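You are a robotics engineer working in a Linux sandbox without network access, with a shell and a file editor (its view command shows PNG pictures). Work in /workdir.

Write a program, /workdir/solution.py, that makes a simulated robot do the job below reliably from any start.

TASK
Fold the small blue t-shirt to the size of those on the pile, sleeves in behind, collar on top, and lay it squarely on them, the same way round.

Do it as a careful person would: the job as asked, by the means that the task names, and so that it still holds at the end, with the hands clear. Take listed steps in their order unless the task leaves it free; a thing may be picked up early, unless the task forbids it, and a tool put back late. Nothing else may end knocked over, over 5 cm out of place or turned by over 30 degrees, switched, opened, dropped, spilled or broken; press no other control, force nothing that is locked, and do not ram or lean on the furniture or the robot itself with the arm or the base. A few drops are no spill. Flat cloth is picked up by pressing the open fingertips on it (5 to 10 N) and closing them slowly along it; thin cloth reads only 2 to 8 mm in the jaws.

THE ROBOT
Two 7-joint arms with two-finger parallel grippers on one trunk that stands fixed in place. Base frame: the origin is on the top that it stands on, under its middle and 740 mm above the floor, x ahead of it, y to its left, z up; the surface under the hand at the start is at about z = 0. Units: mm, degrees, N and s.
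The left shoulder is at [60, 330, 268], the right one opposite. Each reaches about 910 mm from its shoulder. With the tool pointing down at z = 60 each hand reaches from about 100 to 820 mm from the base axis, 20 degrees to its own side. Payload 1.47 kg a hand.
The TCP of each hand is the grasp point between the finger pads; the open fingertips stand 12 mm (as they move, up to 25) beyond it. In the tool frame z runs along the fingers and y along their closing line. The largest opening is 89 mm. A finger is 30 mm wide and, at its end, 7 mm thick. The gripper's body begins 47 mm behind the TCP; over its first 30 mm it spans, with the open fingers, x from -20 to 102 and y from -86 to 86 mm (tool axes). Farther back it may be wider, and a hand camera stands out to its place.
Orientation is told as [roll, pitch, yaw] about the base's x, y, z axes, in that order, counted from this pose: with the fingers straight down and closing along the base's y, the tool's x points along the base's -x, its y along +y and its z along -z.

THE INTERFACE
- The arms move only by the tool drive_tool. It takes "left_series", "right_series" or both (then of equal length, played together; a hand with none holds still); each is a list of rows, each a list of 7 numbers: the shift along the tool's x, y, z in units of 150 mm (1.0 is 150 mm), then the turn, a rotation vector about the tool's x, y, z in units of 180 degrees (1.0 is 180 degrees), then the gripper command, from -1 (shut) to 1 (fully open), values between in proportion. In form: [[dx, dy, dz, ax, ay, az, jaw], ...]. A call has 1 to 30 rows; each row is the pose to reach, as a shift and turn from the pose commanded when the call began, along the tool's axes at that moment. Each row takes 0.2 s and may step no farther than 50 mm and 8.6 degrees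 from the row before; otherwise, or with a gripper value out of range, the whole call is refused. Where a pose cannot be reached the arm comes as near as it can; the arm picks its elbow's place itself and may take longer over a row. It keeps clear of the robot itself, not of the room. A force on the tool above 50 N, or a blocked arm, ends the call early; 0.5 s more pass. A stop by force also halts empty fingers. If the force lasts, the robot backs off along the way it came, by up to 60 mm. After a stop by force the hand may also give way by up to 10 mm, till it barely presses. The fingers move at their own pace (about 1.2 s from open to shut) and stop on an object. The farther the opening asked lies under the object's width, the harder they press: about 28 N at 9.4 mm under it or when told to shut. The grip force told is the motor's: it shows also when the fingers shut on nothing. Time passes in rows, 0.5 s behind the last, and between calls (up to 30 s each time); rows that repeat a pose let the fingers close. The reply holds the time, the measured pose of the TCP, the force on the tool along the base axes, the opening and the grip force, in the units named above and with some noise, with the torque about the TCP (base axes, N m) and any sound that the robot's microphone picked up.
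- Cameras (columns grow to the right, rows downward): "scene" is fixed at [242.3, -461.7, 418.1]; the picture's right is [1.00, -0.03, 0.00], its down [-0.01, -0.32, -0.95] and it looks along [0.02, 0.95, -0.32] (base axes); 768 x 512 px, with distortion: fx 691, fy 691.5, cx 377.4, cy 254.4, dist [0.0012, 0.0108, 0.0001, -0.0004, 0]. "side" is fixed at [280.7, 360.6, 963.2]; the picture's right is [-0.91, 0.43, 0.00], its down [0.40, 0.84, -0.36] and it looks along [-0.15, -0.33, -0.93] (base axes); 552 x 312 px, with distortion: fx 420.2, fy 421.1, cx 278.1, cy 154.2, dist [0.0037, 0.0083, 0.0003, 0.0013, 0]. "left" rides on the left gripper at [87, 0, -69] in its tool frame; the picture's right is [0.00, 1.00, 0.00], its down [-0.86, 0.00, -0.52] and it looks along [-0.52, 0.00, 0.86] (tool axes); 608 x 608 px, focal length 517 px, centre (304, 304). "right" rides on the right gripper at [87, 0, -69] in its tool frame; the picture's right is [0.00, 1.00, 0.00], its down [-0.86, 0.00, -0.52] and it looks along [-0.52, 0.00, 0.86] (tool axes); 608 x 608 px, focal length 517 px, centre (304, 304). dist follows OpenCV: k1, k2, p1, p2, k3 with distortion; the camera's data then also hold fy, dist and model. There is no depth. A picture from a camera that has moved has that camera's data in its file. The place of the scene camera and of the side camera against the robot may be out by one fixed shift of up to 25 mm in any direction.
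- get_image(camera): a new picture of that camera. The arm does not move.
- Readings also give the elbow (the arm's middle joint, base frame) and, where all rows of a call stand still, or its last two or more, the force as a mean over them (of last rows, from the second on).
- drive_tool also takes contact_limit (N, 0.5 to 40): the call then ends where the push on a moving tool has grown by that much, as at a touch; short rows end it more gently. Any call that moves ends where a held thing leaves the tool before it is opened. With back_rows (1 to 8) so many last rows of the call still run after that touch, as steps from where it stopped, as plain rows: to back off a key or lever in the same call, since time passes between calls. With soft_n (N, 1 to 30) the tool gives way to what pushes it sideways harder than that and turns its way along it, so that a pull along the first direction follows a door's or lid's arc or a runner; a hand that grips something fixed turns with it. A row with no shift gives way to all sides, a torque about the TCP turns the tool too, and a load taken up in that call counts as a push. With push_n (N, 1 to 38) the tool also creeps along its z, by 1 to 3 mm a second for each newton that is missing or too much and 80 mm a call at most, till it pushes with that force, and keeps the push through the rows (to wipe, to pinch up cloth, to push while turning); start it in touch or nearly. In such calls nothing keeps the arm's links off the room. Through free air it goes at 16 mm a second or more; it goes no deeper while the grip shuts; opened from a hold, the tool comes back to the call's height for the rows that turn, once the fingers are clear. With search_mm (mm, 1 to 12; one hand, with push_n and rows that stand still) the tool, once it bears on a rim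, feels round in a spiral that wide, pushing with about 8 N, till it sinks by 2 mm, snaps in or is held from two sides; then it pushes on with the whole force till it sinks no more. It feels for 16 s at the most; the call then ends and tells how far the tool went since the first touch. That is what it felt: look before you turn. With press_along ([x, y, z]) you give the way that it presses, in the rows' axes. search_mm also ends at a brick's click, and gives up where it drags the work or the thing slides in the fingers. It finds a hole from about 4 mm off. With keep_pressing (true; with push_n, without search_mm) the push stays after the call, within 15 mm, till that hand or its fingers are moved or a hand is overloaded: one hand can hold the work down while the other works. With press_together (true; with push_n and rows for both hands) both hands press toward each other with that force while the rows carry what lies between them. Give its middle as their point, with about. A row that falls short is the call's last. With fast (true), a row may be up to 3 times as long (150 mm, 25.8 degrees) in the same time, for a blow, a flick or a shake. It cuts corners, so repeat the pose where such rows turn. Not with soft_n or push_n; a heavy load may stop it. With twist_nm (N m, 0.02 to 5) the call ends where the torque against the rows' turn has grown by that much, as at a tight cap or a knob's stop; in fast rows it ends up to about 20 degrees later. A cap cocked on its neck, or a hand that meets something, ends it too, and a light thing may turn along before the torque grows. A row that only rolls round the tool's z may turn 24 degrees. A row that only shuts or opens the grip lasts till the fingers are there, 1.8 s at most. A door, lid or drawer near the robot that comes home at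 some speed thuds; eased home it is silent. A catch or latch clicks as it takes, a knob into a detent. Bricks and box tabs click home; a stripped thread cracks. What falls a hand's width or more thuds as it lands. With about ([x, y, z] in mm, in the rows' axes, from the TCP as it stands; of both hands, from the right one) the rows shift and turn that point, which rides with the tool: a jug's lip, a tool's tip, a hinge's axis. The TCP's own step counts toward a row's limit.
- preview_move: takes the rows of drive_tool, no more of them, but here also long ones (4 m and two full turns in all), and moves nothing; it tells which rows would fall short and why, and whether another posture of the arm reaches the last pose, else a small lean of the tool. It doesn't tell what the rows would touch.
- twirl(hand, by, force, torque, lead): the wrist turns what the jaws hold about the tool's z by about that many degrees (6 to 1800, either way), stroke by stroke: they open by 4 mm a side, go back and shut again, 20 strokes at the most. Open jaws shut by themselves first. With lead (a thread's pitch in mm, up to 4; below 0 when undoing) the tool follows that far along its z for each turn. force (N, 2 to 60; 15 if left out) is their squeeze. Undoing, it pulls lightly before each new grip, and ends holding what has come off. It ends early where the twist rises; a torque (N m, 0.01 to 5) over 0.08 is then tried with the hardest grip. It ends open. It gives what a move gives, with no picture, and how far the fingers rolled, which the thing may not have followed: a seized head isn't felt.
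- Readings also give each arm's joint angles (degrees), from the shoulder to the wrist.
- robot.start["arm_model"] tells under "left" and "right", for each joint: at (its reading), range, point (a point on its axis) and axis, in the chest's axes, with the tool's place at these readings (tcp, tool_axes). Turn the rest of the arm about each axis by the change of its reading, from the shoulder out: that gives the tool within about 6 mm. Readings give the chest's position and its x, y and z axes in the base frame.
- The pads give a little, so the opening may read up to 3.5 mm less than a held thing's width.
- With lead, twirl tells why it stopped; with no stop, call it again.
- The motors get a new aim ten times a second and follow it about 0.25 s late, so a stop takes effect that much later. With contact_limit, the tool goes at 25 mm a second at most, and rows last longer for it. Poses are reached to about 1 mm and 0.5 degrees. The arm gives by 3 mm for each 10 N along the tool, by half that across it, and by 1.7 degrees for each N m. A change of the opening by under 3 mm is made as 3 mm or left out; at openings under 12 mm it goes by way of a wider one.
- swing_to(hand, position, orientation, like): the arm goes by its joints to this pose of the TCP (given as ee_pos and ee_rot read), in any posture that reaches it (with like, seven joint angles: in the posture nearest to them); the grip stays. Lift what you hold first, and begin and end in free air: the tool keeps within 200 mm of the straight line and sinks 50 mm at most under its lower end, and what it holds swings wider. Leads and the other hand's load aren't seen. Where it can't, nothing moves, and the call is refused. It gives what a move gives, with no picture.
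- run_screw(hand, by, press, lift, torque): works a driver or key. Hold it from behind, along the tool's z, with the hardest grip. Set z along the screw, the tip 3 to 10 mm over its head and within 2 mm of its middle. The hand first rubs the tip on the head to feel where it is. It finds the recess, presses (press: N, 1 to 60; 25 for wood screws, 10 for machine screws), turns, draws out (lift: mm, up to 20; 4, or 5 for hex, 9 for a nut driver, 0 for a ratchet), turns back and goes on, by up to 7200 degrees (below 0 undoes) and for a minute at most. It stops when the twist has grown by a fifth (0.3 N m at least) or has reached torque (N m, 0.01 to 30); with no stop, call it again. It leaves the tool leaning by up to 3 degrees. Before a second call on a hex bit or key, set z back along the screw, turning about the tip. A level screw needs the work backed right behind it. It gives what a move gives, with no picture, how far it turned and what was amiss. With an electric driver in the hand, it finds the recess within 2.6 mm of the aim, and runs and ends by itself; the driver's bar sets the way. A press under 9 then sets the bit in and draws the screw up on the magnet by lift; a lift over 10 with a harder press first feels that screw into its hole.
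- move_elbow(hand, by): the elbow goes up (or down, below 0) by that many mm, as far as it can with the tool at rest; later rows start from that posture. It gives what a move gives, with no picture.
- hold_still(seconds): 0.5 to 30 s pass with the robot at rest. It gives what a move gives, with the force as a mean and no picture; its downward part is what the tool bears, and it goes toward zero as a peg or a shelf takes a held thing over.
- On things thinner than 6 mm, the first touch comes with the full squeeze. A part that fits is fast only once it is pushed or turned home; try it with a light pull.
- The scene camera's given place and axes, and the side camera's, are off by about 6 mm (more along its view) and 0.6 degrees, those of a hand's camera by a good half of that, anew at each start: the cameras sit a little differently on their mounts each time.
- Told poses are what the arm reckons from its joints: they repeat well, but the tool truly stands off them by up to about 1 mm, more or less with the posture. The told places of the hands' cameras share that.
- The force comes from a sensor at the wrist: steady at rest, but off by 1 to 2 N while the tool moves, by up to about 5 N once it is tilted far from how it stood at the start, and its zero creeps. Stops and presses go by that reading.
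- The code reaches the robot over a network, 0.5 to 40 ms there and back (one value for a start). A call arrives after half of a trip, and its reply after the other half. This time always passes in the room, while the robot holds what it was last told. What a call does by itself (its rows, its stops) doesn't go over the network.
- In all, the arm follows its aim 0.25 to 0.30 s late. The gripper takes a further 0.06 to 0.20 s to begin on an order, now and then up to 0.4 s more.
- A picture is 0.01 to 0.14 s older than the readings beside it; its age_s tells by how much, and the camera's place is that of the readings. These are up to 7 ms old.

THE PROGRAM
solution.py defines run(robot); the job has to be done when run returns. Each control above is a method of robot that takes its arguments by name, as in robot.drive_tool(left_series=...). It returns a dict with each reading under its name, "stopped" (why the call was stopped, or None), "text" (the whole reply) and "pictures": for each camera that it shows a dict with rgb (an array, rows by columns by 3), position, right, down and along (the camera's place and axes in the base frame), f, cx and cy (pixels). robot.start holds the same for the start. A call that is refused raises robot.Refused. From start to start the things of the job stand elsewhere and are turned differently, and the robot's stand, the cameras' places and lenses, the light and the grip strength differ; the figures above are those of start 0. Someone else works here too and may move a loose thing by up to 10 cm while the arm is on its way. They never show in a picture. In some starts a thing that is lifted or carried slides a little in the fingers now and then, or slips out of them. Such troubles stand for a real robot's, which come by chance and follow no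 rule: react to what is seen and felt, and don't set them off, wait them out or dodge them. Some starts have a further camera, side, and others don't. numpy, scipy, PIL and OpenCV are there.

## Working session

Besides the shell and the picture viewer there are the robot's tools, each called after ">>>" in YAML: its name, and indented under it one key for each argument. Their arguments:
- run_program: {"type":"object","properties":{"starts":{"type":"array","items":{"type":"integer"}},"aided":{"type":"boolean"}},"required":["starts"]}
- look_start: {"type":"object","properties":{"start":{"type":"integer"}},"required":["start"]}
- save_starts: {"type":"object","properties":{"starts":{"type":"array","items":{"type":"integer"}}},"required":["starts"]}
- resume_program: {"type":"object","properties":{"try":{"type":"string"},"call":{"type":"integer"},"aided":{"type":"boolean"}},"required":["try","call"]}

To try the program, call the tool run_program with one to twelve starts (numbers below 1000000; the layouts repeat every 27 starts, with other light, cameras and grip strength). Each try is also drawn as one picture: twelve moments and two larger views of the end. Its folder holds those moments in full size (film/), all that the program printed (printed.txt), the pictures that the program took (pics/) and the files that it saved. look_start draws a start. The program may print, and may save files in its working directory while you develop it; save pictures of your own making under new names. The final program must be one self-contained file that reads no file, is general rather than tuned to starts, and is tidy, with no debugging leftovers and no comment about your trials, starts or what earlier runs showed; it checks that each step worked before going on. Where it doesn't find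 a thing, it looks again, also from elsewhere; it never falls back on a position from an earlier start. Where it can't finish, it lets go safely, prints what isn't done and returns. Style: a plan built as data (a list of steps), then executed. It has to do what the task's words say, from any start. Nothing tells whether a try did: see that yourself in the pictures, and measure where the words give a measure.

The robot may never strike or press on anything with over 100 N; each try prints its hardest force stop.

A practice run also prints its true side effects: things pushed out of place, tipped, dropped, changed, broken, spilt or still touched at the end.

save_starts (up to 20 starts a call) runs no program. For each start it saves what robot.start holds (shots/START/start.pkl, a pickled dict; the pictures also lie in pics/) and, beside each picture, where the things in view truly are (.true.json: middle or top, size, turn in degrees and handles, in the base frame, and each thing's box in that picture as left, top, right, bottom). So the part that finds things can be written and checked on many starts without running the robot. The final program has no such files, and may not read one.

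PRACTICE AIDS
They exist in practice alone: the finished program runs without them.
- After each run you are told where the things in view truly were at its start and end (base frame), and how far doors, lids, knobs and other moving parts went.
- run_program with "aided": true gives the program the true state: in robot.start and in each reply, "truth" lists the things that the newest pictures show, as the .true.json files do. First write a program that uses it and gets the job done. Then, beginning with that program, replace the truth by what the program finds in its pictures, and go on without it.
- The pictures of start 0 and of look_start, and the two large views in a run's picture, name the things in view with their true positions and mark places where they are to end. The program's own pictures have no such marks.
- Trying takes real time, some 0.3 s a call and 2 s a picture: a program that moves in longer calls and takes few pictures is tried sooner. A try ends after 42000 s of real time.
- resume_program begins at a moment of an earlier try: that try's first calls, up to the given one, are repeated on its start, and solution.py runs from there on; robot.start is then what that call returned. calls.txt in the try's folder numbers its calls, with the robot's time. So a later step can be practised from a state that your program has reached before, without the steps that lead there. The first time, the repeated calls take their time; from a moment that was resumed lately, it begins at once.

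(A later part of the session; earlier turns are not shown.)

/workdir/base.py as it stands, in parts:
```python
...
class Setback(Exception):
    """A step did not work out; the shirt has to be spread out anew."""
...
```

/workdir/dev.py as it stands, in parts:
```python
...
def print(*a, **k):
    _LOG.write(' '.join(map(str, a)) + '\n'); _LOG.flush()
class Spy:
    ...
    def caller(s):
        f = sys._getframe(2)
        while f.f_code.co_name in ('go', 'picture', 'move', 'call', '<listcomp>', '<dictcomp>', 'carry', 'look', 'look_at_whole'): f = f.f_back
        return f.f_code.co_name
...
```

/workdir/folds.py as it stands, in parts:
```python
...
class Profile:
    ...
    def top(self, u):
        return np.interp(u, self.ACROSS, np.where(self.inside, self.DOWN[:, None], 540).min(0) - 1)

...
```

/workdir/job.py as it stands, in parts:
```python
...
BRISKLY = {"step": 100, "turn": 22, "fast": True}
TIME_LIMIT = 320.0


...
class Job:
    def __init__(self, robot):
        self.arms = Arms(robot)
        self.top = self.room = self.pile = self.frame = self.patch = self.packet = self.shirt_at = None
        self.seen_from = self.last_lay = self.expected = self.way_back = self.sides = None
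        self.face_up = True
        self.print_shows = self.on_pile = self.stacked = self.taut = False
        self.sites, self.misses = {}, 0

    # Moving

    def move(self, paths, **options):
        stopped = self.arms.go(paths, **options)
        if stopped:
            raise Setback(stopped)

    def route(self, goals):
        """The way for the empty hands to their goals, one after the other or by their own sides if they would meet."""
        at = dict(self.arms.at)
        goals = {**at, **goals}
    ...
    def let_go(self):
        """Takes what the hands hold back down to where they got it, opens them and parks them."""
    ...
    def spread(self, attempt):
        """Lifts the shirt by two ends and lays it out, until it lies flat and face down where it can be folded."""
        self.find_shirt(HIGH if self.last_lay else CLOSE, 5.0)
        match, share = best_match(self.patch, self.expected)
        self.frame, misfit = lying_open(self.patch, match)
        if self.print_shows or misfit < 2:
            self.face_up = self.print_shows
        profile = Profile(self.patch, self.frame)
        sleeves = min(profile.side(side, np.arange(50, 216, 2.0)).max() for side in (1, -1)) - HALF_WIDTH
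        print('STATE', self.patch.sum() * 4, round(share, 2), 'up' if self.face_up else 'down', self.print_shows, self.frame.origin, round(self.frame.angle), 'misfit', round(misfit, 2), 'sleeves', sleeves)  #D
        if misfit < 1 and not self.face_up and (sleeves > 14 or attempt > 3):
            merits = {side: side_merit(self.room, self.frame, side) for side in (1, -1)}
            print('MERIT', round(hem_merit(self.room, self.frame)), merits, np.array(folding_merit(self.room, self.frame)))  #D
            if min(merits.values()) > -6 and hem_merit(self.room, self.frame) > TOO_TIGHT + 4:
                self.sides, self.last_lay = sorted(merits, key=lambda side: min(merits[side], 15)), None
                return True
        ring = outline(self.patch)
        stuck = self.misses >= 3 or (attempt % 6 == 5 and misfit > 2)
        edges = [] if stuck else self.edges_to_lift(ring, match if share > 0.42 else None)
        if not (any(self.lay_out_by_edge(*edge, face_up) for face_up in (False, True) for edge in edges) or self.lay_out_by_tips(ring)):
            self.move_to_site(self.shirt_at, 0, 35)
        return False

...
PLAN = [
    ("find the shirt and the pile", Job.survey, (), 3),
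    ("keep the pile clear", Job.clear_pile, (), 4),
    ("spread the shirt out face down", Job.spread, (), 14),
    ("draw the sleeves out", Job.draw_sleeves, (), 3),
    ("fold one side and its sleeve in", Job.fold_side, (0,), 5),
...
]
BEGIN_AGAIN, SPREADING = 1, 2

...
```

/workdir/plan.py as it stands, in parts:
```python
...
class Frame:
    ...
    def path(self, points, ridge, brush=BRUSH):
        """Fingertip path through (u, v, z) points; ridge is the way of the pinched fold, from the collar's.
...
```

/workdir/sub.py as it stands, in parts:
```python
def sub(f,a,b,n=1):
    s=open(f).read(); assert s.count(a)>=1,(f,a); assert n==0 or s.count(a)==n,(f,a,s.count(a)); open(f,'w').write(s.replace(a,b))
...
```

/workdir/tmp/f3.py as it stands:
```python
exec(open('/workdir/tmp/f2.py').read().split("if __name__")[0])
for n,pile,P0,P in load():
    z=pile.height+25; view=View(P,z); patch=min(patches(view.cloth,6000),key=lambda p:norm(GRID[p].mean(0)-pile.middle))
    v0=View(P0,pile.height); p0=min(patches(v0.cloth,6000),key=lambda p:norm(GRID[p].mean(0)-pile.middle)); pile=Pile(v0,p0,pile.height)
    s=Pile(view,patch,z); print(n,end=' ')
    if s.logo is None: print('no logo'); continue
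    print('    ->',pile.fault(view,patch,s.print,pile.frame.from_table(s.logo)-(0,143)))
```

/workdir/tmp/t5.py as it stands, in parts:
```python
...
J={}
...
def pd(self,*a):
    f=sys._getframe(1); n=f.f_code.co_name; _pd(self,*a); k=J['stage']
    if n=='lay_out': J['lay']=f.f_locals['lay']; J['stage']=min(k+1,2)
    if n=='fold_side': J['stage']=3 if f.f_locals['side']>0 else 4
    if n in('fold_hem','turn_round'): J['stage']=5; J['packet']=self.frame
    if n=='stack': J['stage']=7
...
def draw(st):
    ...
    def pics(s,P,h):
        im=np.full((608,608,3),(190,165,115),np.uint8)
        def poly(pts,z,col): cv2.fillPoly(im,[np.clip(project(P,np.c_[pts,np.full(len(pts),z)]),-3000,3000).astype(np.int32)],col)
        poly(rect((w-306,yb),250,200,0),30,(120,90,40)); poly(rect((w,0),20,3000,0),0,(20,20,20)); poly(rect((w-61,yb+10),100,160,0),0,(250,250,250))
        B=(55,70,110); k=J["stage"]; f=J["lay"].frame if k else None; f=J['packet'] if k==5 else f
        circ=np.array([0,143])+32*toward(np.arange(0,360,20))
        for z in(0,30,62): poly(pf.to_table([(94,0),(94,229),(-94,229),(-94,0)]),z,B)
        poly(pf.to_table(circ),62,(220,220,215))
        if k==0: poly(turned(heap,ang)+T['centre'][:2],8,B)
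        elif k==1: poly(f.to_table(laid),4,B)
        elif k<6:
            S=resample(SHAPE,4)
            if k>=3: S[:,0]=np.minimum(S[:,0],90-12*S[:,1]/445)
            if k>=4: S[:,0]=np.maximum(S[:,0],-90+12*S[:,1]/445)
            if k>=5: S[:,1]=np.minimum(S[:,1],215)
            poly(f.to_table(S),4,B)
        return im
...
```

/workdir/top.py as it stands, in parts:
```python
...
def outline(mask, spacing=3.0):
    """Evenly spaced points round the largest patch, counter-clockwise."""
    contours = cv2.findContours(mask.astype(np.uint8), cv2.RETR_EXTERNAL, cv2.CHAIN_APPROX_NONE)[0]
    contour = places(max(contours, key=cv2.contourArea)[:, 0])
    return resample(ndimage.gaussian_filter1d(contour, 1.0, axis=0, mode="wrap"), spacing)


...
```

```bash
cd /workdir && sed -n 272,331p job.py; cat sub.py; cat tmp/f2.py | head -20
```

```text
        again = [Pile(aside, p, 60.0).logo for p in patches(aside.cloth, 6000)]
        shifts = [logo - pile.logo for logo in again if logo is not None and norm(logo - pile.logo) < 35]
        base = aside.eye[:2] - view.eye[:2]
        height = view.eye[2] - (view.eye[2] - 60.0) / (1 - shifts[0] @ base / (base @ base)) if shifts else 60.0
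        view = View(view.picture, height)
        return Pile(view, min(patches(view.cloth, 6000), key=lambda p: norm(GRID[p] - pile.middle).min()), height)

    def find_edges(self):
        """Fits the frame to the sides that still lie open, or else to those that are folded in at the chest."""
        self.find_shirt(HIGH, 5.0)
        profile, v = Profile(self.patch, self.frame), np.arange(230, 400, 10)
        lying = {side: HALF_WIDTH for side in (1, -1) if np.median(profile.side(side, v)) > HALF_WIDTH - 16}
        folded = {side: None for side in (1, -1) if profile.side(side, 130) < HALF_WIDTH - 25}
        if lying or folded:
            self.frame = settled(self.patch, self.frame, lying or folded, (230, 400) if lying else (60, 230))
        return Profile(self.patch, self.frame)

    def find_packet(self):
        self.shirt_at = self.frame.to_table((0, 112))
        self.find_shirt(CLOSE, 12.0)
        middle, _, angle = cv2.minAreaRect(outline(self.patch).astype(np.float32))
        frame = Frame(middle, self.frame.angle + wrap(4 * (angle - self.frame.angle)) / 4).shifted((0, -110))
        self.packet = packet = Packet(self.patch, settled_by_chest(self.patch, frame))
        self.frame = packet.frame
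        self.report(); print('PACKET', packet.width, packet.length, round(packet.fullness, 2), round(packet.overhang, 1))  #D
        wider, longer = packet.width - self.pile.width, packet.length - self.pile.length
        if not (-20 < wider < 27 and -20 < longer < 30) or packet.fullness < 0.87 or packet.overhang > 15:
            raise Setback("the folded shirt is out of shape")

    # Spreading out

    def site(self, angle):
        """The best place for folding with the collar pointing about that way."""
        if angle not in self.sites:
            self.sites[angle] = site = self.room.site(FOOTPRINT, lambda f: site_merit(self.room, f), angle, self.shirt_at)
            print('SITE', site.origin, round(site.angle), np.array(site_merit(self.room, site)))  #D
        return self.sites[angle]

    def edges_to_lift(self, ring, match):
        """The edges that the shirt may be lifted by, the most promising first, each with whether it is the hem."""
        def held(edge):
            return self.last_lay is not None and self.last_lay.held(edge)
        edges = [((a, b), True) for _, a, b in straight_edges(ring)
                 if not held((a, b)) and (match is None or match.from_table((a + b) / 2)[1] > LENGTH - 70)][:1]
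        if match:
            ends = [(*nearest_corners(ring, match, corner), is_hem) for corner, is_hem in ((HALF_SHAPE[-1], True), (SHOULDER, False))]
            edges += [(edge, is_hem) for edge, _, is_hem in sorted(ends, key=lambda end: end[1] + 90 * held(end[0]))]
        elif self.last_lay:
            edges.append((end_corners(ring, -self.last_lay.frame.axes[1]), True))
        return [(edge, is_hem) for edge, is_hem in edges if norm(edge[0] - edge[1]) > 165]

    def lay_out_by_edge(self, edge, is_hem, face_up):
        """Takes the hem or the shoulders by their corners and lays the shirt out with that face showing."""
        grips = edge_grips(self.patch, *edge)
        wearers = grips[::-1] if self.face_up == is_hem else grips
        for angle, hands in [(0, wearers[::-1] if is_hem else wearers)] if face_up else [(0, wearers), (180, wearers[::-1])]:
            if hands[0][1] - hands[1][1] < -120:
                continue
            lay = Lay(self.site(angle), by_hem=is_hem or face_up)
            print('HEM' if is_hem else 'SHOULDERS', angle, face_up, *edge)  #D
def sub(f,a,b,n=1):
    s=open(f).read(); assert s.count(a)>=1,(f,a); assert n==0 or s.count(a)==n,(f,a,s.count(a)); open(f,'w').write(s.replace(a,b))
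def cut(f,a,b,new):
    s=open(f).read(); i=s.index(a); j=s.index(b,i); open(f,'w').write(s[:i]+new+s[j:])
exec(open('/workdir/tmp/f1.py').read().split('def samples')[0])
def load():
    for n,d,P0,P in pickle.load(open('/workdir/tmp/finals.pkl','rb')):
        pile=Pile.__new__(Pile); pile.__dict__.update(d); pile.frame=Frame(*d['frame']); yield n,pile,P0,P
def creases(view,patch,logo,frame):
    uv=frame.from_table(GRID)
    shade=np.log(cv2.GaussianBlur(view.rgb.sum(2).astype(np.float32),(0,0),1.2)+20)
    slope=np.hypot(*np.gradient(shade))
    chest=(depth_in(patch)>20)&(depth_in(logo)<-9)&(uv[...,1]>80)&(np.abs(uv[...,0])<72)&(uv[...,1]<195)
    return slope,chest
if __name__=='__main__':
  ims=[]
  for n,pile,P0,P in load():
    z=pile.height+25; view=View(P,z); patch=min(patches(view.cloth,6000),key=lambda p:norm(GRID[p].mean(0)-pile.middle))
    lg=patches(ndimage.binary_fill_holes(cv2.morphologyEx(view.logo(patch).astype(np.uint8),cv2.MORPH_CLOSE,disc(4))),600)
    v0=View(P0,pile.height); p0=min(patches(v0.cloth,6000),key=lambda p:norm(GRID[p].mean(0)-pile.middle))
    lg0=patches(ndimage.binary_fill_holes(cv2.morphologyEx(v0.logo(p0).astype(np.uint8),cv2.MORPH_CLOSE,disc(4))),600)[0]
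    logo=lg[0] if lg else patch&False
    slope,chest=creases(view,patch,logo,pile.frame)
    off=pile.frame.from_table(GRID[logo].mean(0))-(0,143) if lg else np.zeros(2)
```

```bash
cd /workdir && cat > tmp/e31.py <<'EOF'
import sys; sys.path.insert(0,'/workdir')
from sub import *
sub('job.py','TIME_LIMIT = 320.0\n','TIME_LIMIT, TIME_TO_REDO = 620.0, 200.0\nMOST_SETBACKS = 6\n')
sub('job.py','''        ring = outline(self.patch)
        stuck =''','''        if self.time_left() < 0:
            raise Setback("the time is up")
        ring = outline(self.patch)
        stuck =''')
sub('job.py','''    # Moving

''','''    def time_left(self):
        return TIME_LIMIT - self.arms.reply["time_s"]

    # Moving

''')
s=open('job.py').read(); i=s.index('BEGIN_AGAIN, SPREADING = 1, 2')
open('job.py','w').write(s[:i]+'''BEGIN_AGAIN = 1


def complete(job, step, arguments, attempts):
    for attempt in range(attempts):
        try:
            if step(job, attempt, *arguments):
                return
        except Miss:
            print('MISS', sys.exc_info()[1])  #D
            job.let_go()
    raise Setback("it does not work out")


def run(robot):
    job, at, setbacks = Job(robot), 0, 0
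    while at < len(PLAN):
        name, step, arguments, attempts = PLAN[at]
        print('STEP', name)  #D
        try:
            complete(job, step, arguments, attempts)
            at += 1
        except Exception as trouble:
            print('SETBACK', name, trouble, traceback.format_exc() if not isinstance(trouble, Setback) else '')  #D
            print(f"Could not {name}: {trouble}.")
            setbacks += 1
            try:
                job.let_go()
            except (Setback, robot.Refused) as more:
                print(f"The hands could not be parked: {more}.")
            if at < BEGIN_AGAIN or setbacks > MOST_SETBACKS or job.time_left() < (TIME_TO_REDO if job.on_pile else 0):
                print("Not done: " + "; ".join(entry[0] for entry in PLAN[at:]) + ".")
                return
            at = BEGIN_AGAIN
''')
sub('dev.py',"'carry', 'look',","'carry', 'follow', 'travel', 'look',")
sub('tmp/t5.py',"3 if f.f_locals['side']>0 else 4","3+f.f_locals['rank']; J['first']=self.sides[0]")
sub('tmp/t5.py',"""            if k>=3: S[:,0]=np.minimum(S[:,0],90-12*S[:,1]/445)
            if k>=4: S[:,0]=np.maximum(S[:,0],-90+12*S[:,1]/445)
""","""            if k>=3: S[:,0]=np.minimum(S[:,0],90-12*S[:,1]/445)
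            if k>=4: S[:,0]=np.maximum(S[:,0],-90+12*S[:,1]/445)
            if k>=3: S[:,0]*=J['first']
""")
EOF
python3 tmp/e31.py
cat > final.sh <<'EOF'
#!/bin/bash
# builds the plain program
cat head.py base.py top.py plan.py folds.py job.py | grep -v '#D$' > "${1:-solution.py}"
python3 -m py_compile "${1:-solution.py}" && grep -n 'VAR\|traceback\|report\|print(' "${1:-solution.py}"
EOF
chmod +x final.sh
cat > head.py <<'EOF'
"""Folds the small t-shirt and lays it on the pile.

The shirt is lifted by two ends and trailed out face down, its sides and sleeves are turned over onto its back, the hem is
brought up to the shoulders, and the packet is laid over onto the pile, which turns its collar up. Every step looks with a
hand's camera before and after it acts; where one goes wrong, the shirt is spread out anew.
"""

EOF
./final.sh tmp/final.py; ./mk.sh base.py top.py plan.py folds.py job.py var.py
(timeout 560 python3 tmp/t5.py 0 9 23 > tmp/o1.txt 2>&1 &) ; timeout 560 python3 tmp/t5.py 15 13 2 > tmp/o2.txt 2>&1; sleep 5; cat tmp/o1.txt tmp/o2.txt
```

```text
1499:            print(f"Could not {name}: {trouble}.")
1504:                print(f"The hands could not be parked: {more}.")
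1506:                print("Not done: " + "; ".join(entry[0] for entry in PLAN[at:]) + ".")
15 cpu 59 sim 139 F:-10 L:-13.2 F:-10 L:-13.1 F:-9 F:10 N:-4 F:20 F:-4 F:22 F:5 F:print ['SITE [496.8 145.1] 15 [ -2.4 -10.2  11.   -4.2]']
13 cpu 52 sim 135 F:4 L:4.0 F:4 L:4.0 N:-127 N:-127 N:-122 N:-123 F:19 F:12 F:15 F:18 F:5 F:print ['SITE [668.  210.1] -16 [12.   8.9  0.  15.8]']
2 cpu 43 sim 132 F:10 L:11.01 F:10 L:11.25 F:25 F:25 F:23 F:25 F:-6 F:print ['SITE [ 615.8 -143.3] -17 [18.  16.8 25.  25. ]']
```

```bash
cd /workdir && sleep 20; cat tmp/o1.txt; grep -v '^#\|^      T' tmp/log13.txt | cut -c1-200 | head -70; python3 tmp/f1.py; python3 tmp/f3.py
```

```text
0 cpu 60 sim 137 F:-8 L:-13.8 F:-8 L:-12.7 N:-12 N:-12 F:-10 N:-130 N:-130 N:-103 N:-103 F:22 F:9 F:18 F:5 F:print ['SITE [537.9  51.1] -50 [-0.3  3.2  0.  -4.9]']
9 cpu 52 sim 132 F:-5 L:-4.14 F:-5 L:0.880 N:-116 N:-118 N:-115 N:-117 F:18 F:16 F:14 F:22 F:5 F:print ['SITE [653.2 245.5] -11 [ 2.9  8.6  0.  19.2]']
23 cpu 55 sim 132 F:0 L:1.418 F:0 L:4.0 N:-115 N:-117 N:-114 N:-116 F:18 F:19 F:11 F:22 F:5 F:print ['SITE [648.3 242.2] -11 [ 8.2  6.   0.  19.8]']
LAYOUT 13 {}
STEP find the shirt and the pile
PILE [ 443.7 -164.7] 16.97119467866561 188.6287393698128 229.5105910325631 60.0 1.0090479508063603 wall 776.0
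STEP keep the pile clear
STEP spread the shirt out face down
STATE 33652 0.3 up False [403.7 -55.4] -60 misfit 41.31 sleeves -54.0
SITE [668.  210.1] -16 [12.   8.9  0.  15.8]
TIPS [321.9 211.2] [405.5 -38.7]
FIT 4 0.0 {'left': [[328, 192, 24, 106, 0, 0, 0], [288, 453, 38, 74, -9, 9, 30]], 'right': [[394, -18, 26, 119, 4, -7, 0], [212, 199, 33, 74, 0, 0, 30]]}
    STOP touch
LAY 0 272 4.0
    STOP touch
HOOKED
    STOP touch
HOOKED
    STOP touch
HOOKED
GENTLY -26
STATE 101940 0.51 up False [217.6 417.8] 148 misfit 18.16 sleeves 18.0
HEM 0 False [438.9 108.4] [587.4 361.7]
FIT 4 0.0 {'left': [[574, 345, 24, 60, 0, 0, 0], [288, 453, 38, 74, -9, 9, 30]], 'right': [[449, 127, 24, 60, 0, 0, 0], [212, 199, 33, 74, 0, 0, 30]]}
    STOP touch
LAY 0 289 4.0
    STOP touch
HOOKED
    STOP touch
HOOKED
    STOP touch
HOOKED
GENTLY -20
STATE 143348 0.94 down False [668.6 211.2] -16 misfit 0.09 sleeves 88.0
MERIT 9 {1: np.float64(19.317229913148665), -1: np.float64(25.0)} [ 8.9 -1.2 15.8]
STEP draw the sleeves out
FRAME [668.6 211.2] -15.6 L [129. 225. 221. 155. 155. 155. 155. 157.] R [131. 227. 223. 155. 157. 155. 155. 155.] top [25. 17.  1.  9. 11.  9.  1. 17. 27.] bottom [441. 439. 439. 441. 439. 439. 439. 4
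CUFFS {1: array([229., 136.]), -1: array([231., 136.])}
STEP fold one side and its sleeve in
FRAME [668.6 211.2] -15.6 L [129. 225. 221. 155. 155. 155. 155. 157.] R [131. 227. 223. 155. 157. 155. 155. 155.] top [25. 17.  1.  9. 11.  9.  1. 17. 27.] bottom [441. 439. 439. 441. 439. 439. 439. 4
SIDE 1 crease 88 cuff [229. 136.] corner [155. 439.]
NOWAY -127 inf
NOWAY -127 inf
NOWAY -122 inf
NOWAY -123 inf
FIT 19 0.0 {'left': [[305, 467, 24, -16, 0, 0, 0], [270, 327, 42, -16, -13, 0, 30]]}
FRAME [668.6 210.8] -15.7 L [89. 89. 85. 85. 83. 83. 81. 79.] R [131. 225. 221. 155. 155. 155. 155. 155.] top [27. 17.  1.  9. 13.  9.  1. 17. 27.] bottom [441. 439. 439. 441. 441. 439. 439. 441. 419.
SIDE 1 crease 88 cuff [ 87. 130.] corner [ 79. 439.]
STEP fold the other side and its sleeve in
FRAME [668.6 210.8] -15.7 L [89. 89. 85. 85. 83. 83. 81. 79.] R [131. 225. 221. 155. 155. 155. 155. 155.] top [27. 17.  1.  9. 13.  9.  1. 17. 27.] bottom [441. 439. 439. 441. 441. 439. 439. 441. 419.
SIDE -1 crease 96 cuff [231. 136.] corner [155. 441.]
FIT 12 0.0 {'left': [[475, 32, 25, -16, 5, -1, 0], [547, 280, 40, -16, 0, 0, 30]], 'right': [[223, 182, 24, -16, 0, 0, 0], [258, 307, 38, -16, 0, 0, 30]]}
FRAME [668.9 210.8] -15.8 L [89. 87. 87. 85. 83. 81. 79. 79.] R [89. 89. 85. 85. 83. 81. 81. 81.] top [27. 17.  1.  9. 13.  9.  1. 17. 27.] bottom [433. 441. 439. 441. 441. 439. 439. 441. 371.]
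SIDE -1 crease 96 cuff [ 87. 130.] corner [ 79. 439.]
STEP fold the hem up
FRAME [668.9 210.8] -15.8 L [89. 87. 87. 85. 83. 81. 79. 79.] R [89. 89. 85. 85. 83. 81. 81. 81.] top [27. 17.  1.  9. 13.  9.  1. 17. 27.] bottom [421. 441. 439. 441. 441. 439. 439. 441. 395.]
FIT 15 0.0 {'left': [[269, 390, 28, 74, -8, -28, 0], [672, 267, 50, 74, -2, -8, 30]], 'right': [[236, 276, 26, 74, 2, 8, 0], [638, 154, 54, 74, 12, 25, 30]]}
FRAME [667.4 211.3] -15.9 L [  87.   85.   83.   85. -299. -299. -299. -299.] R [  87.   85.   85.   83. -299. -299. -299. -299.] top [25. 17.  1.  9. 11.  9.  1. 17. 27.] bottom [213. 213. 211. 211. 
PACKET 170.0 211.0 0.95 2.6
STEP turn the folded shirt round
FRAME [667.4 211.3] -15.9 L [  87.   85.   83.   85. -299. -299. -299. -299.] R [  87.   85.   85.   83. -299. -299. -299. -299.] top [25. 17.  1.  9. 11.  9.  1. 17. 27.] bottom [213. 213. 211. 211. 
PACKET 170.0 211.0 0.95 2.6
TURN [447.4 162.6] 171.9711946786656
FIT 18 0.0 {'left': [[471, 267, 24, -106, 0, 0, 0], [685, 129, 34, 82, 0, 0, 30]]}
FRAME [449.5 162.6] 172.1 L [  87.   87.   85.   83. -299. -299. -299. -299.] R [  89.   87.   85.   83. -299. -299. -299. -299.] top [27. 17.  1.  9. 11.  9.  1. 17. 27.] bottom [211. 213. 211. 213. 
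PACKET 170.0 213.0 0.94 2.7
STEP lay the shirt on the pile
FRAME [449.5 162.6] 172.1 L [  87.   87.   85.   83. -299. -299. -299. -299.] R [  89.   87.   85.   83. -299. -299. -299. -299.] top [27. 17.  1.  9. 11.  9.  1. 17. 27.] bottom [211. 213. 211. 213. 
PACKET 170.0 213.0 0.94 2.7
WAY 0 (0, 0) 5
FIT 5 0.0 {'left': [[660, 192, 24, 82, 0, 0, 0], [323, -140, 120, 101, -9, -5, 30]], 'right': [[643, 74, 26, -98, 1, 8, 0], [354, -253, 116, -73, 0, 0, 30]]}
STEP draw it into place
OFF [ 0.1 -9.4]
['020:110', '020:112', '020:113', '020:117', '020:118', '020:119', '020:121', '020:128', '020:133']
020:110 FINAL print 0.83 creases 472.0 over 18.6 [(3, 17), (-5, 5), (13, 19)] bulges [10, 5, 10]
    -> None
020:112 FINAL print 0.94 creases 116.0 over 16.5 [(0, 18), (-2, 8), (12, 14)] bulges [12, 4, 2]
    -> None
020:113 FINAL print 0.91 creases 136.0 over 21.6 [(14, 22), (-6, -4), (-2, 2)] bulges [4, -4, 2]
    -> None
020:117 FINAL print 0.96 creases 244.0 over 16.5 [(9, 17), (1, 5), (3, 5)] bulges [6, 2, 2]
    -> None
020:118 FINAL print 0.89 creases 108.0 over 27.6 [(1, 9), (11, 19), (24, 28)] bulges [4, 12, 8]
    -> the shirt lies askew
020:119 FINAL print 0.93 creases 272.0 over 32.0 [(-1, 9), (5, 9), (23, 33)] bulges [9, 2, 16]
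    -> the shirt lies askew
020:121 FINAL print 0.87 creases 348.0 over 26.4 [(9, 13), (21, 27), (5, 9)] bulges [6, 4, 4]
    -> the shirt is too wide
020:128 FINAL print 0.94 creases 192.0 over 17.7 [(9, 19), (-7, -3), (2, 10)] bulges [6, -3, 6]
    -> None
020:133 FINAL print 0.94 creases 12.0 over 19.5 [(6, 12), (12, 16), (13, 21)] bulges [6, 4, 4]
    -> None
```

```bash
cd /workdir && mkdir -p old10 && cp base.py top.py plan.py folds.py job.py dev.py solution.py old10/ && df -h /workdir | tail -1
```

```text
/dev/vda        252G  6.1G   76G   8% /
```

>>> run_program:
  starts: [135,136,137,138,139,140,141,142,143,144,145,146]
  aided: false

```text
start 135: the program ran to its end; ended at 356 s after 200 calls; force stops 0; side effects: none; picture: runs/021_start135/film.png
truly, at the start (base frame, mm): small blue t-shirt middle [292.0, 147.0, 26.0], its own corners (two of the hem, then the upper outer ends) [[309.0, 139.0, 1.0], [279.0, 199.0, 1.0], [260.0, 237.0, 5.0], [353.0, 70.0, 1.0]], the middle of its top edge [299.0, 262.0, 1.0], 24% lying open; folded blue t-shirt middle [315.0, -107.0, 52.0], turned -70.0 degrees; folded blue t-shirt middle [318.0, -103.0, 31.0], turned -68.0 degrees; folded blue t-shirt middle [316.0, -109.0, 10.0], turned -71.0 degrees; clothes basket middle [354.0, 660.0, 25.0], turned -90.0 degrees; washing powder box middle [599.0, 670.0, 65.0], turned -85.0 degrees
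truly, at the end (base frame, mm): small blue t-shirt middle [307.0, -107.0, 76.0], its own corners (two of the hem, then the upper outer ends) [[358.0, 28.0, 26.0], [403.0, -131.0, 69.0], [350.0, -92.0, 83.0], [314.0, -105.0, 86.0]], the middle of its top edge [423.0, -74.0, 63.0], 31% lying open

start 136: the program ran to its end; ended at 249 s after 149 calls; force stops 0; side effects: none; picture: runs/021_start136/film.png
truly, at the start (base frame, mm): small blue t-shirt middle [250.0, -51.0, 26.0], its own corners (two of the hem, then the upper outer ends) [[269.0, -52.0, 1.0], [219.0, -8.0, 1.0], [187.0, 20.0, 5.0], [335.0, -101.0, 1.0]], the middle of its top edge [214.0, 58.0, 1.0], 24% lying open; folded blue t-shirt middle [369.0, -292.0, 52.0], turned -72.0 degrees; folded blue t-shirt middle [373.0, -286.0, 31.0], turned -70.0 degrees; folded blue t-shirt middle [370.0, -292.0, 10.0], turned -73.0 degrees
truly, at the end (base frame, mm): small blue t-shirt middle [356.0, -298.0, 78.0], its own corners (two of the hem, then the upper outer ends) [[428.0, -205.0, 70.0], [451.0, -323.0, 81.0], [375.0, -250.0, 70.0], [370.0, -303.0, 85.0]], the middle of its top edge [472.0, -281.0, 64.0], 28% lying open; folded blue t-shirt middle [369.0, -292.0, 52.0], turned -72.0 degrees

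start 137: the program ran to its end; ended at 283 s after 181 calls; force stops 0; side effects: none; picture: runs/021_start137/film.png
truly, at the start (base frame, mm): small blue t-shirt middle [351.0, -131.0, 26.0], its own corners (two of the hem, then the upper outer ends) [[367.0, -141.0, 1.0], [345.0, -78.0, 1.0], [330.0, -39.0, 5.0], [402.0, -215.0, 1.0]], the middle of its top edge [372.0, -18.0, 1.0], 23% lying open; folded blue t-shirt middle [228.0, -549.0, 52.0], turned -69.0 degrees; folded blue t-shirt middle [231.0, -545.0, 31.0], turned -68.0 degrees; clothes basket middle [454.0, 310.0, 25.0], turned -90.0 degrees
truly, at the end (base frame, mm): small blue t-shirt middle [211.0, -552.0, 81.0], its own corners (two of the hem, then the upper outer ends) [[240.0, -490.0, 66.0], [273.0, -581.0, 68.0], [253.0, -495.0, 74.0], [265.0, -559.0, 63.0]], the middle of its top edge [335.0, -515.0, 64.0], 28% lying open

start 138: the program ran to its end; ended at 233 s after 144 calls; force stops 0; side effects: none; picture: runs/021_start138/film.png
truly, at the start (base frame, mm): small blue t-shirt middle [343.0, 5.0, 26.0], its own corners (two of the hem, then the upper outer ends) [[358.0, -7.0, 1.0], [342.0, 58.0, 1.0], [331.0, 99.0, 5.0], [386.0, -84.0, 1.0]], the middle of its top edge [375.0, 115.0, 1.0], 24% lying open; folded blue t-shirt middle [378.0, -311.0, 52.0], turned -103.0 degrees; folded blue t-shirt middle [384.0, -314.0, 31.0], turned -102.0 degrees; folded blue t-shirt middle [377.0, -317.0, 10.0], turned -105.0 degrees; clothes basket middle [454.0, 510.0, 25.0], turned -90.0 degrees
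truly, at the end (base frame, mm): small blue t-shirt middle [382.0, -306.0, 77.0], its own corners (two of the hem, then the upper outer ends) [[502.0, -238.0, 55.0], [441.0, -430.0, 70.0], [436.0, -277.0, 80.0], [430.0, -330.0, 76.0]], the middle of its top edge [484.0, -348.0, 64.0], 28% lying open; folded blue t-shirt middle [378.0, -311.0, 52.0], turned -103.0 degrees

start 139: the program ran to its end; ended at 220 s after 139 calls; force stops 0; side effects: none; picture: runs/021_start139/film.png
truly, at the start (base frame, mm): small blue t-shirt middle [369.0, -155.0, 26.0], its own corners (two of the hem, then the upper outer ends) [[387.0, -161.0, 1.0], [351.0, -105.0, 1.0], [328.0, -69.0, 5.0], [437.0, -226.0, 1.0]], the middle of its top edge [364.0, -40.0, 1.0], 24% lying open; folded blue t-shirt middle [276.0, -517.0, 52.0], turned -105.0 degrees; folded blue t-shirt middle [281.0, -518.0, 31.0], turned -104.0 degrees; folded blue t-shirt middle [274.0, -521.0, 10.0], turned -107.0 degrees; clothes basket middle [454.0, 310.0, 25.0], turned -90.0 degrees
truly, at the end (base frame, mm): small blue t-shirt middle [280.0, -519.0, 79.0], its own corners (two of the hem, then the upper outer ends) [[364.0, -492.0, 69.0], [324.0, -563.0, 76.0], [347.0, -515.0, 78.0], [304.0, -543.0, 76.0]], the middle of its top edge [391.0, -567.0, 49.0], 28% lying open

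start 140: the program ran to its end; ended at 243 s after 166 calls; force stops 0; side effects: none; picture: runs/021_start140/film.png
truly, at the start (base frame, mm): small blue t-shirt middle [401.0, 285.0, 26.0], its own corners (two of the hem, then the upper outer ends) [[419.0, 282.0, 1.0], [374.0, 331.0, 1.0], [344.0, 361.0, 5.0], [481.0, 228.0, 1.0]], the middle of its top edge [375.0, 397.0, 1.0], 24% lying open; folded blue t-shirt middle [231.0, 9.0, 52.0], turned -117.0 degrees; folded blue t-shirt middle [236.0, 15.0, 31.0], turned -116.0 degrees; folded blue t-shirt middle [228.0, 12.0, 10.0], turned -118.0 degrees; clothes basket middle [454.0, 760.0, 25.0], turned -90.0 degrees
truly, at the end (base frame, mm): small blue t-shirt middle [214.0, 22.0, 77.0], its own corners (two of the hem, then the upper outer ends) [[340.0, 45.0, 64.0], [257.0, -89.0, 67.0], [231.0, 67.0, 81.0], [231.0, -19.0, 72.0]], the middle of its top edge [328.0, -35.0, 64.0], 30% lying open

start 141: the program ran to its end; ended at 238 s after 154 calls; force stops 0; side effects: none; picture: runs/021_start141/film.png
truly, at the start (base frame, mm): small blue t-shirt middle [298.0, 57.0, 26.0], its own corners (two of the hem, then the upper outer ends) [[316.0, 53.0, 1.0], [273.0, 105.0, 1.0], [246.0, 137.0, 5.0], [375.0, -4.0, 1.0]], the middle of its top edge [278.0, 171.0, 1.0], 24% lying open; clothes basket middle [404.0, 610.0, 25.0], turned -90.0 degrees; washing powder box middle [649.0, 620.0, 65.0], turned -85.0 degrees; folded blue t-shirt middle [335.0, -256.0, 52.0], turned -78.0 degrees; folded blue t-shirt middle [341.0, -245.0, 31.0], turned -76.0 degrees; folded blue t-shirt middle [337.0, -252.0, 10.0], turned -79.0 degrees
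truly, at the end (base frame, mm): small blue t-shirt middle [316.0, -255.0, 78.0], its own corners (two of the hem, then the upper outer ends) [[403.0, -172.0, 64.0], [394.0, -270.0, 73.0], [366.0, -234.0, 74.0], [344.0, -297.0, 73.0]], the middle of its top edge [443.0, -219.0, 64.0], 27% lying open; folded blue t-shirt middle [335.0, -256.0, 52.0], turned -78.0 degrees

start 142: the program ran to its end; ended at 225 s after 139 calls; force stops 0; side effects: none; picture: runs/021_start142/film.png
truly, at the start (base frame, mm): small blue t-shirt middle [333.0, 174.0, 26.0], its own corners (two of the hem, then the upper outer ends) [[349.0, 164.0, 1.0], [327.0, 227.0, 1.0], [312.0, 266.0, 5.0], [384.0, 89.0, 1.0]], the middle of its top edge [354.0, 287.0, 1.0], 24% lying open; folded blue t-shirt middle [336.0, -209.0, 52.0], turned -109.0 degrees; folded blue t-shirt middle [342.0, -208.0, 31.0], turned -108.0 degrees; folded blue t-shirt middle [334.0, -211.0, 10.0], turned -110.0 degrees
truly, at the end (base frame, mm): small blue t-shirt middle [315.0, -199.0, 76.0], its own corners (two of the hem, then the upper outer ends) [[411.0, -190.0, 65.0], [387.0, -284.0, 75.0], [362.0, -164.0, 86.0], [350.0, -234.0, 70.0]], the middle of its top edge [419.0, -247.0, 67.0], 26% lying open; folded blue t-shirt middle [336.0, -209.0, 52.0], turned -109.0 degrees

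start 143: the program ran to its end; ended at 204 s after 140 calls; force stops 0; side effects: none; picture: runs/021_start143/film.png
truly, at the start (base frame, mm): small blue t-shirt middle [296.0, 68.0, 26.0], its own corners (two of the hem, then the upper outer ends) [[313.0, 60.0, 1.0], [284.0, 120.0, 1.0], [266.0, 158.0, 5.0], [355.0, -11.0, 1.0]], the middle of its top edge [306.0, 183.0, 1.0], 23% lying open; folded blue t-shirt middle [448.0, -291.0, 52.0], turned -113.0 degrees; folded blue t-shirt middle [454.0, -287.0, 31.0], turned -112.0 degrees; folded blue t-shirt middle [446.0, -289.0, 10.0], turned -115.0 degrees; clothes basket middle [454.0, 510.0, 25.0], turned -90.0 degrees
truly, at the end (base frame, mm): small blue t-shirt middle [424.0, -272.0, 76.0], its own corners (two of the hem, then the upper outer ends) [[525.0, -220.0, 68.0], [449.0, -326.0, 65.0], [496.0, -304.0, 73.0], [450.0, -331.0, 78.0]], the middle of its top edge [561.0, -305.0, 64.0], 31% lying open

start 144: the program ran to its end; ended at 749 s after 482 calls; force stops 0; side effects: none; picture: runs/021_start144/film.png
truly, at the start (base frame, mm): small blue t-shirt middle [403.0, 135.0, 26.0], its own corners (two of the hem, then the upper outer ends) [[420.0, 127.0, 1.0], [388.0, 186.0, 1.0], [367.0, 223.0, 5.0], [466.0, 59.0, 1.0]], the middle of its top edge [406.0, 250.0, 1.0], 24% lying open; folded blue t-shirt middle [435.0, -130.0, 52.0], turned -111.0 degrees; folded blue t-shirt middle [440.0, -128.0, 31.0], turned -110.0 degrees; folded blue t-shirt middle [432.0, -130.0, 10.0], turned -112.0 degrees; clothes basket middle [454.0, 660.0, 25.0], turned -90.0 degrees
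truly, at the end (base frame, mm): small blue t-shirt middle [417.0, -121.0, 76.0], its own corners (two of the hem, then the upper outer ends) [[559.0, -97.0, 65.0], [505.0, -232.0, 72.0], [388.0, -137.0, 81.0], [411.0, -159.0, 70.0]], the middle of its top edge [520.0, -160.0, 70.0], 28% lying open

start 145: the program ran to its end; ended at 570 s after 352 calls; force stops 0; side effects: none; picture: runs/021_start145/film.png
truly, at the start (base frame, mm): small blue t-shirt middle [346.0, -134.0, 26.0], its own corners (two of the hem, then the upper outer ends) [[360.0, -147.0, 1.0], [351.0, -81.0, 1.0], [346.0, -39.0, 5.0], [378.0, -227.0, 1.0]], the middle of its top edge [391.0, -28.0, 1.0], 24% lying open; folded blue t-shirt middle [232.0, -480.0, 52.0], turned -89.0 degrees; folded blue t-shirt middle [240.0, -474.0, 31.0], turned -88.0 degrees; folded blue t-shirt middle [232.0, -482.0, 10.0], turned -91.0 degrees; clothes basket middle [454.0, 310.0, 25.0], turned -90.0 degrees
truly, at the end (base frame, mm): small blue t-shirt middle [248.0, -488.0, 78.0], its own corners (two of the hem, then the upper outer ends) [[302.0, -392.0, 67.0], [310.0, -590.0, 48.0], [276.0, -524.0, 84.0], [270.0, -461.0, 86.0]], the middle of its top edge [344.0, -543.0, 57.0], 30% lying open

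start 146: the program ran to its end; ended at 694 s after 405 calls; force stops 0; side effects: none; picture: runs/021_start146/film.png
truly, at the start (base frame, mm): small blue t-shirt middle [419.0, 197.0, 26.0], its own corners (two of the hem, then the upper outer ends) [[433.0, 184.0, 1.0], [425.0, 250.0, 1.0], [419.0, 292.0, 5.0], [450.0, 104.0, 1.0]], the middle of its top edge [465.0, 303.0, 1.0], 24% lying open; folded blue t-shirt middle [410.0, -46.0, 52.0], turned -93.0 degrees; folded blue t-shirt middle [415.0, -43.0, 31.0], turned -92.0 degrees; folded blue t-shirt middle [409.0, -51.0, 10.0], turned -94.0 degrees; clothes basket middle [454.0, 710.0, 25.0], turned -90.0 degrees
truly, at the end (base frame, mm): small blue t-shirt middle [407.0, -53.0, 76.0], its own corners (two of the hem, then the upper outer ends) [[471.0, 54.0, 21.0], [492.0, -71.0, 68.0], [444.0, -115.0, 78.0], [451.0, 11.0, 74.0]], the middle of its top edge [523.0, -97.0, 60.0], 31% lying open
```

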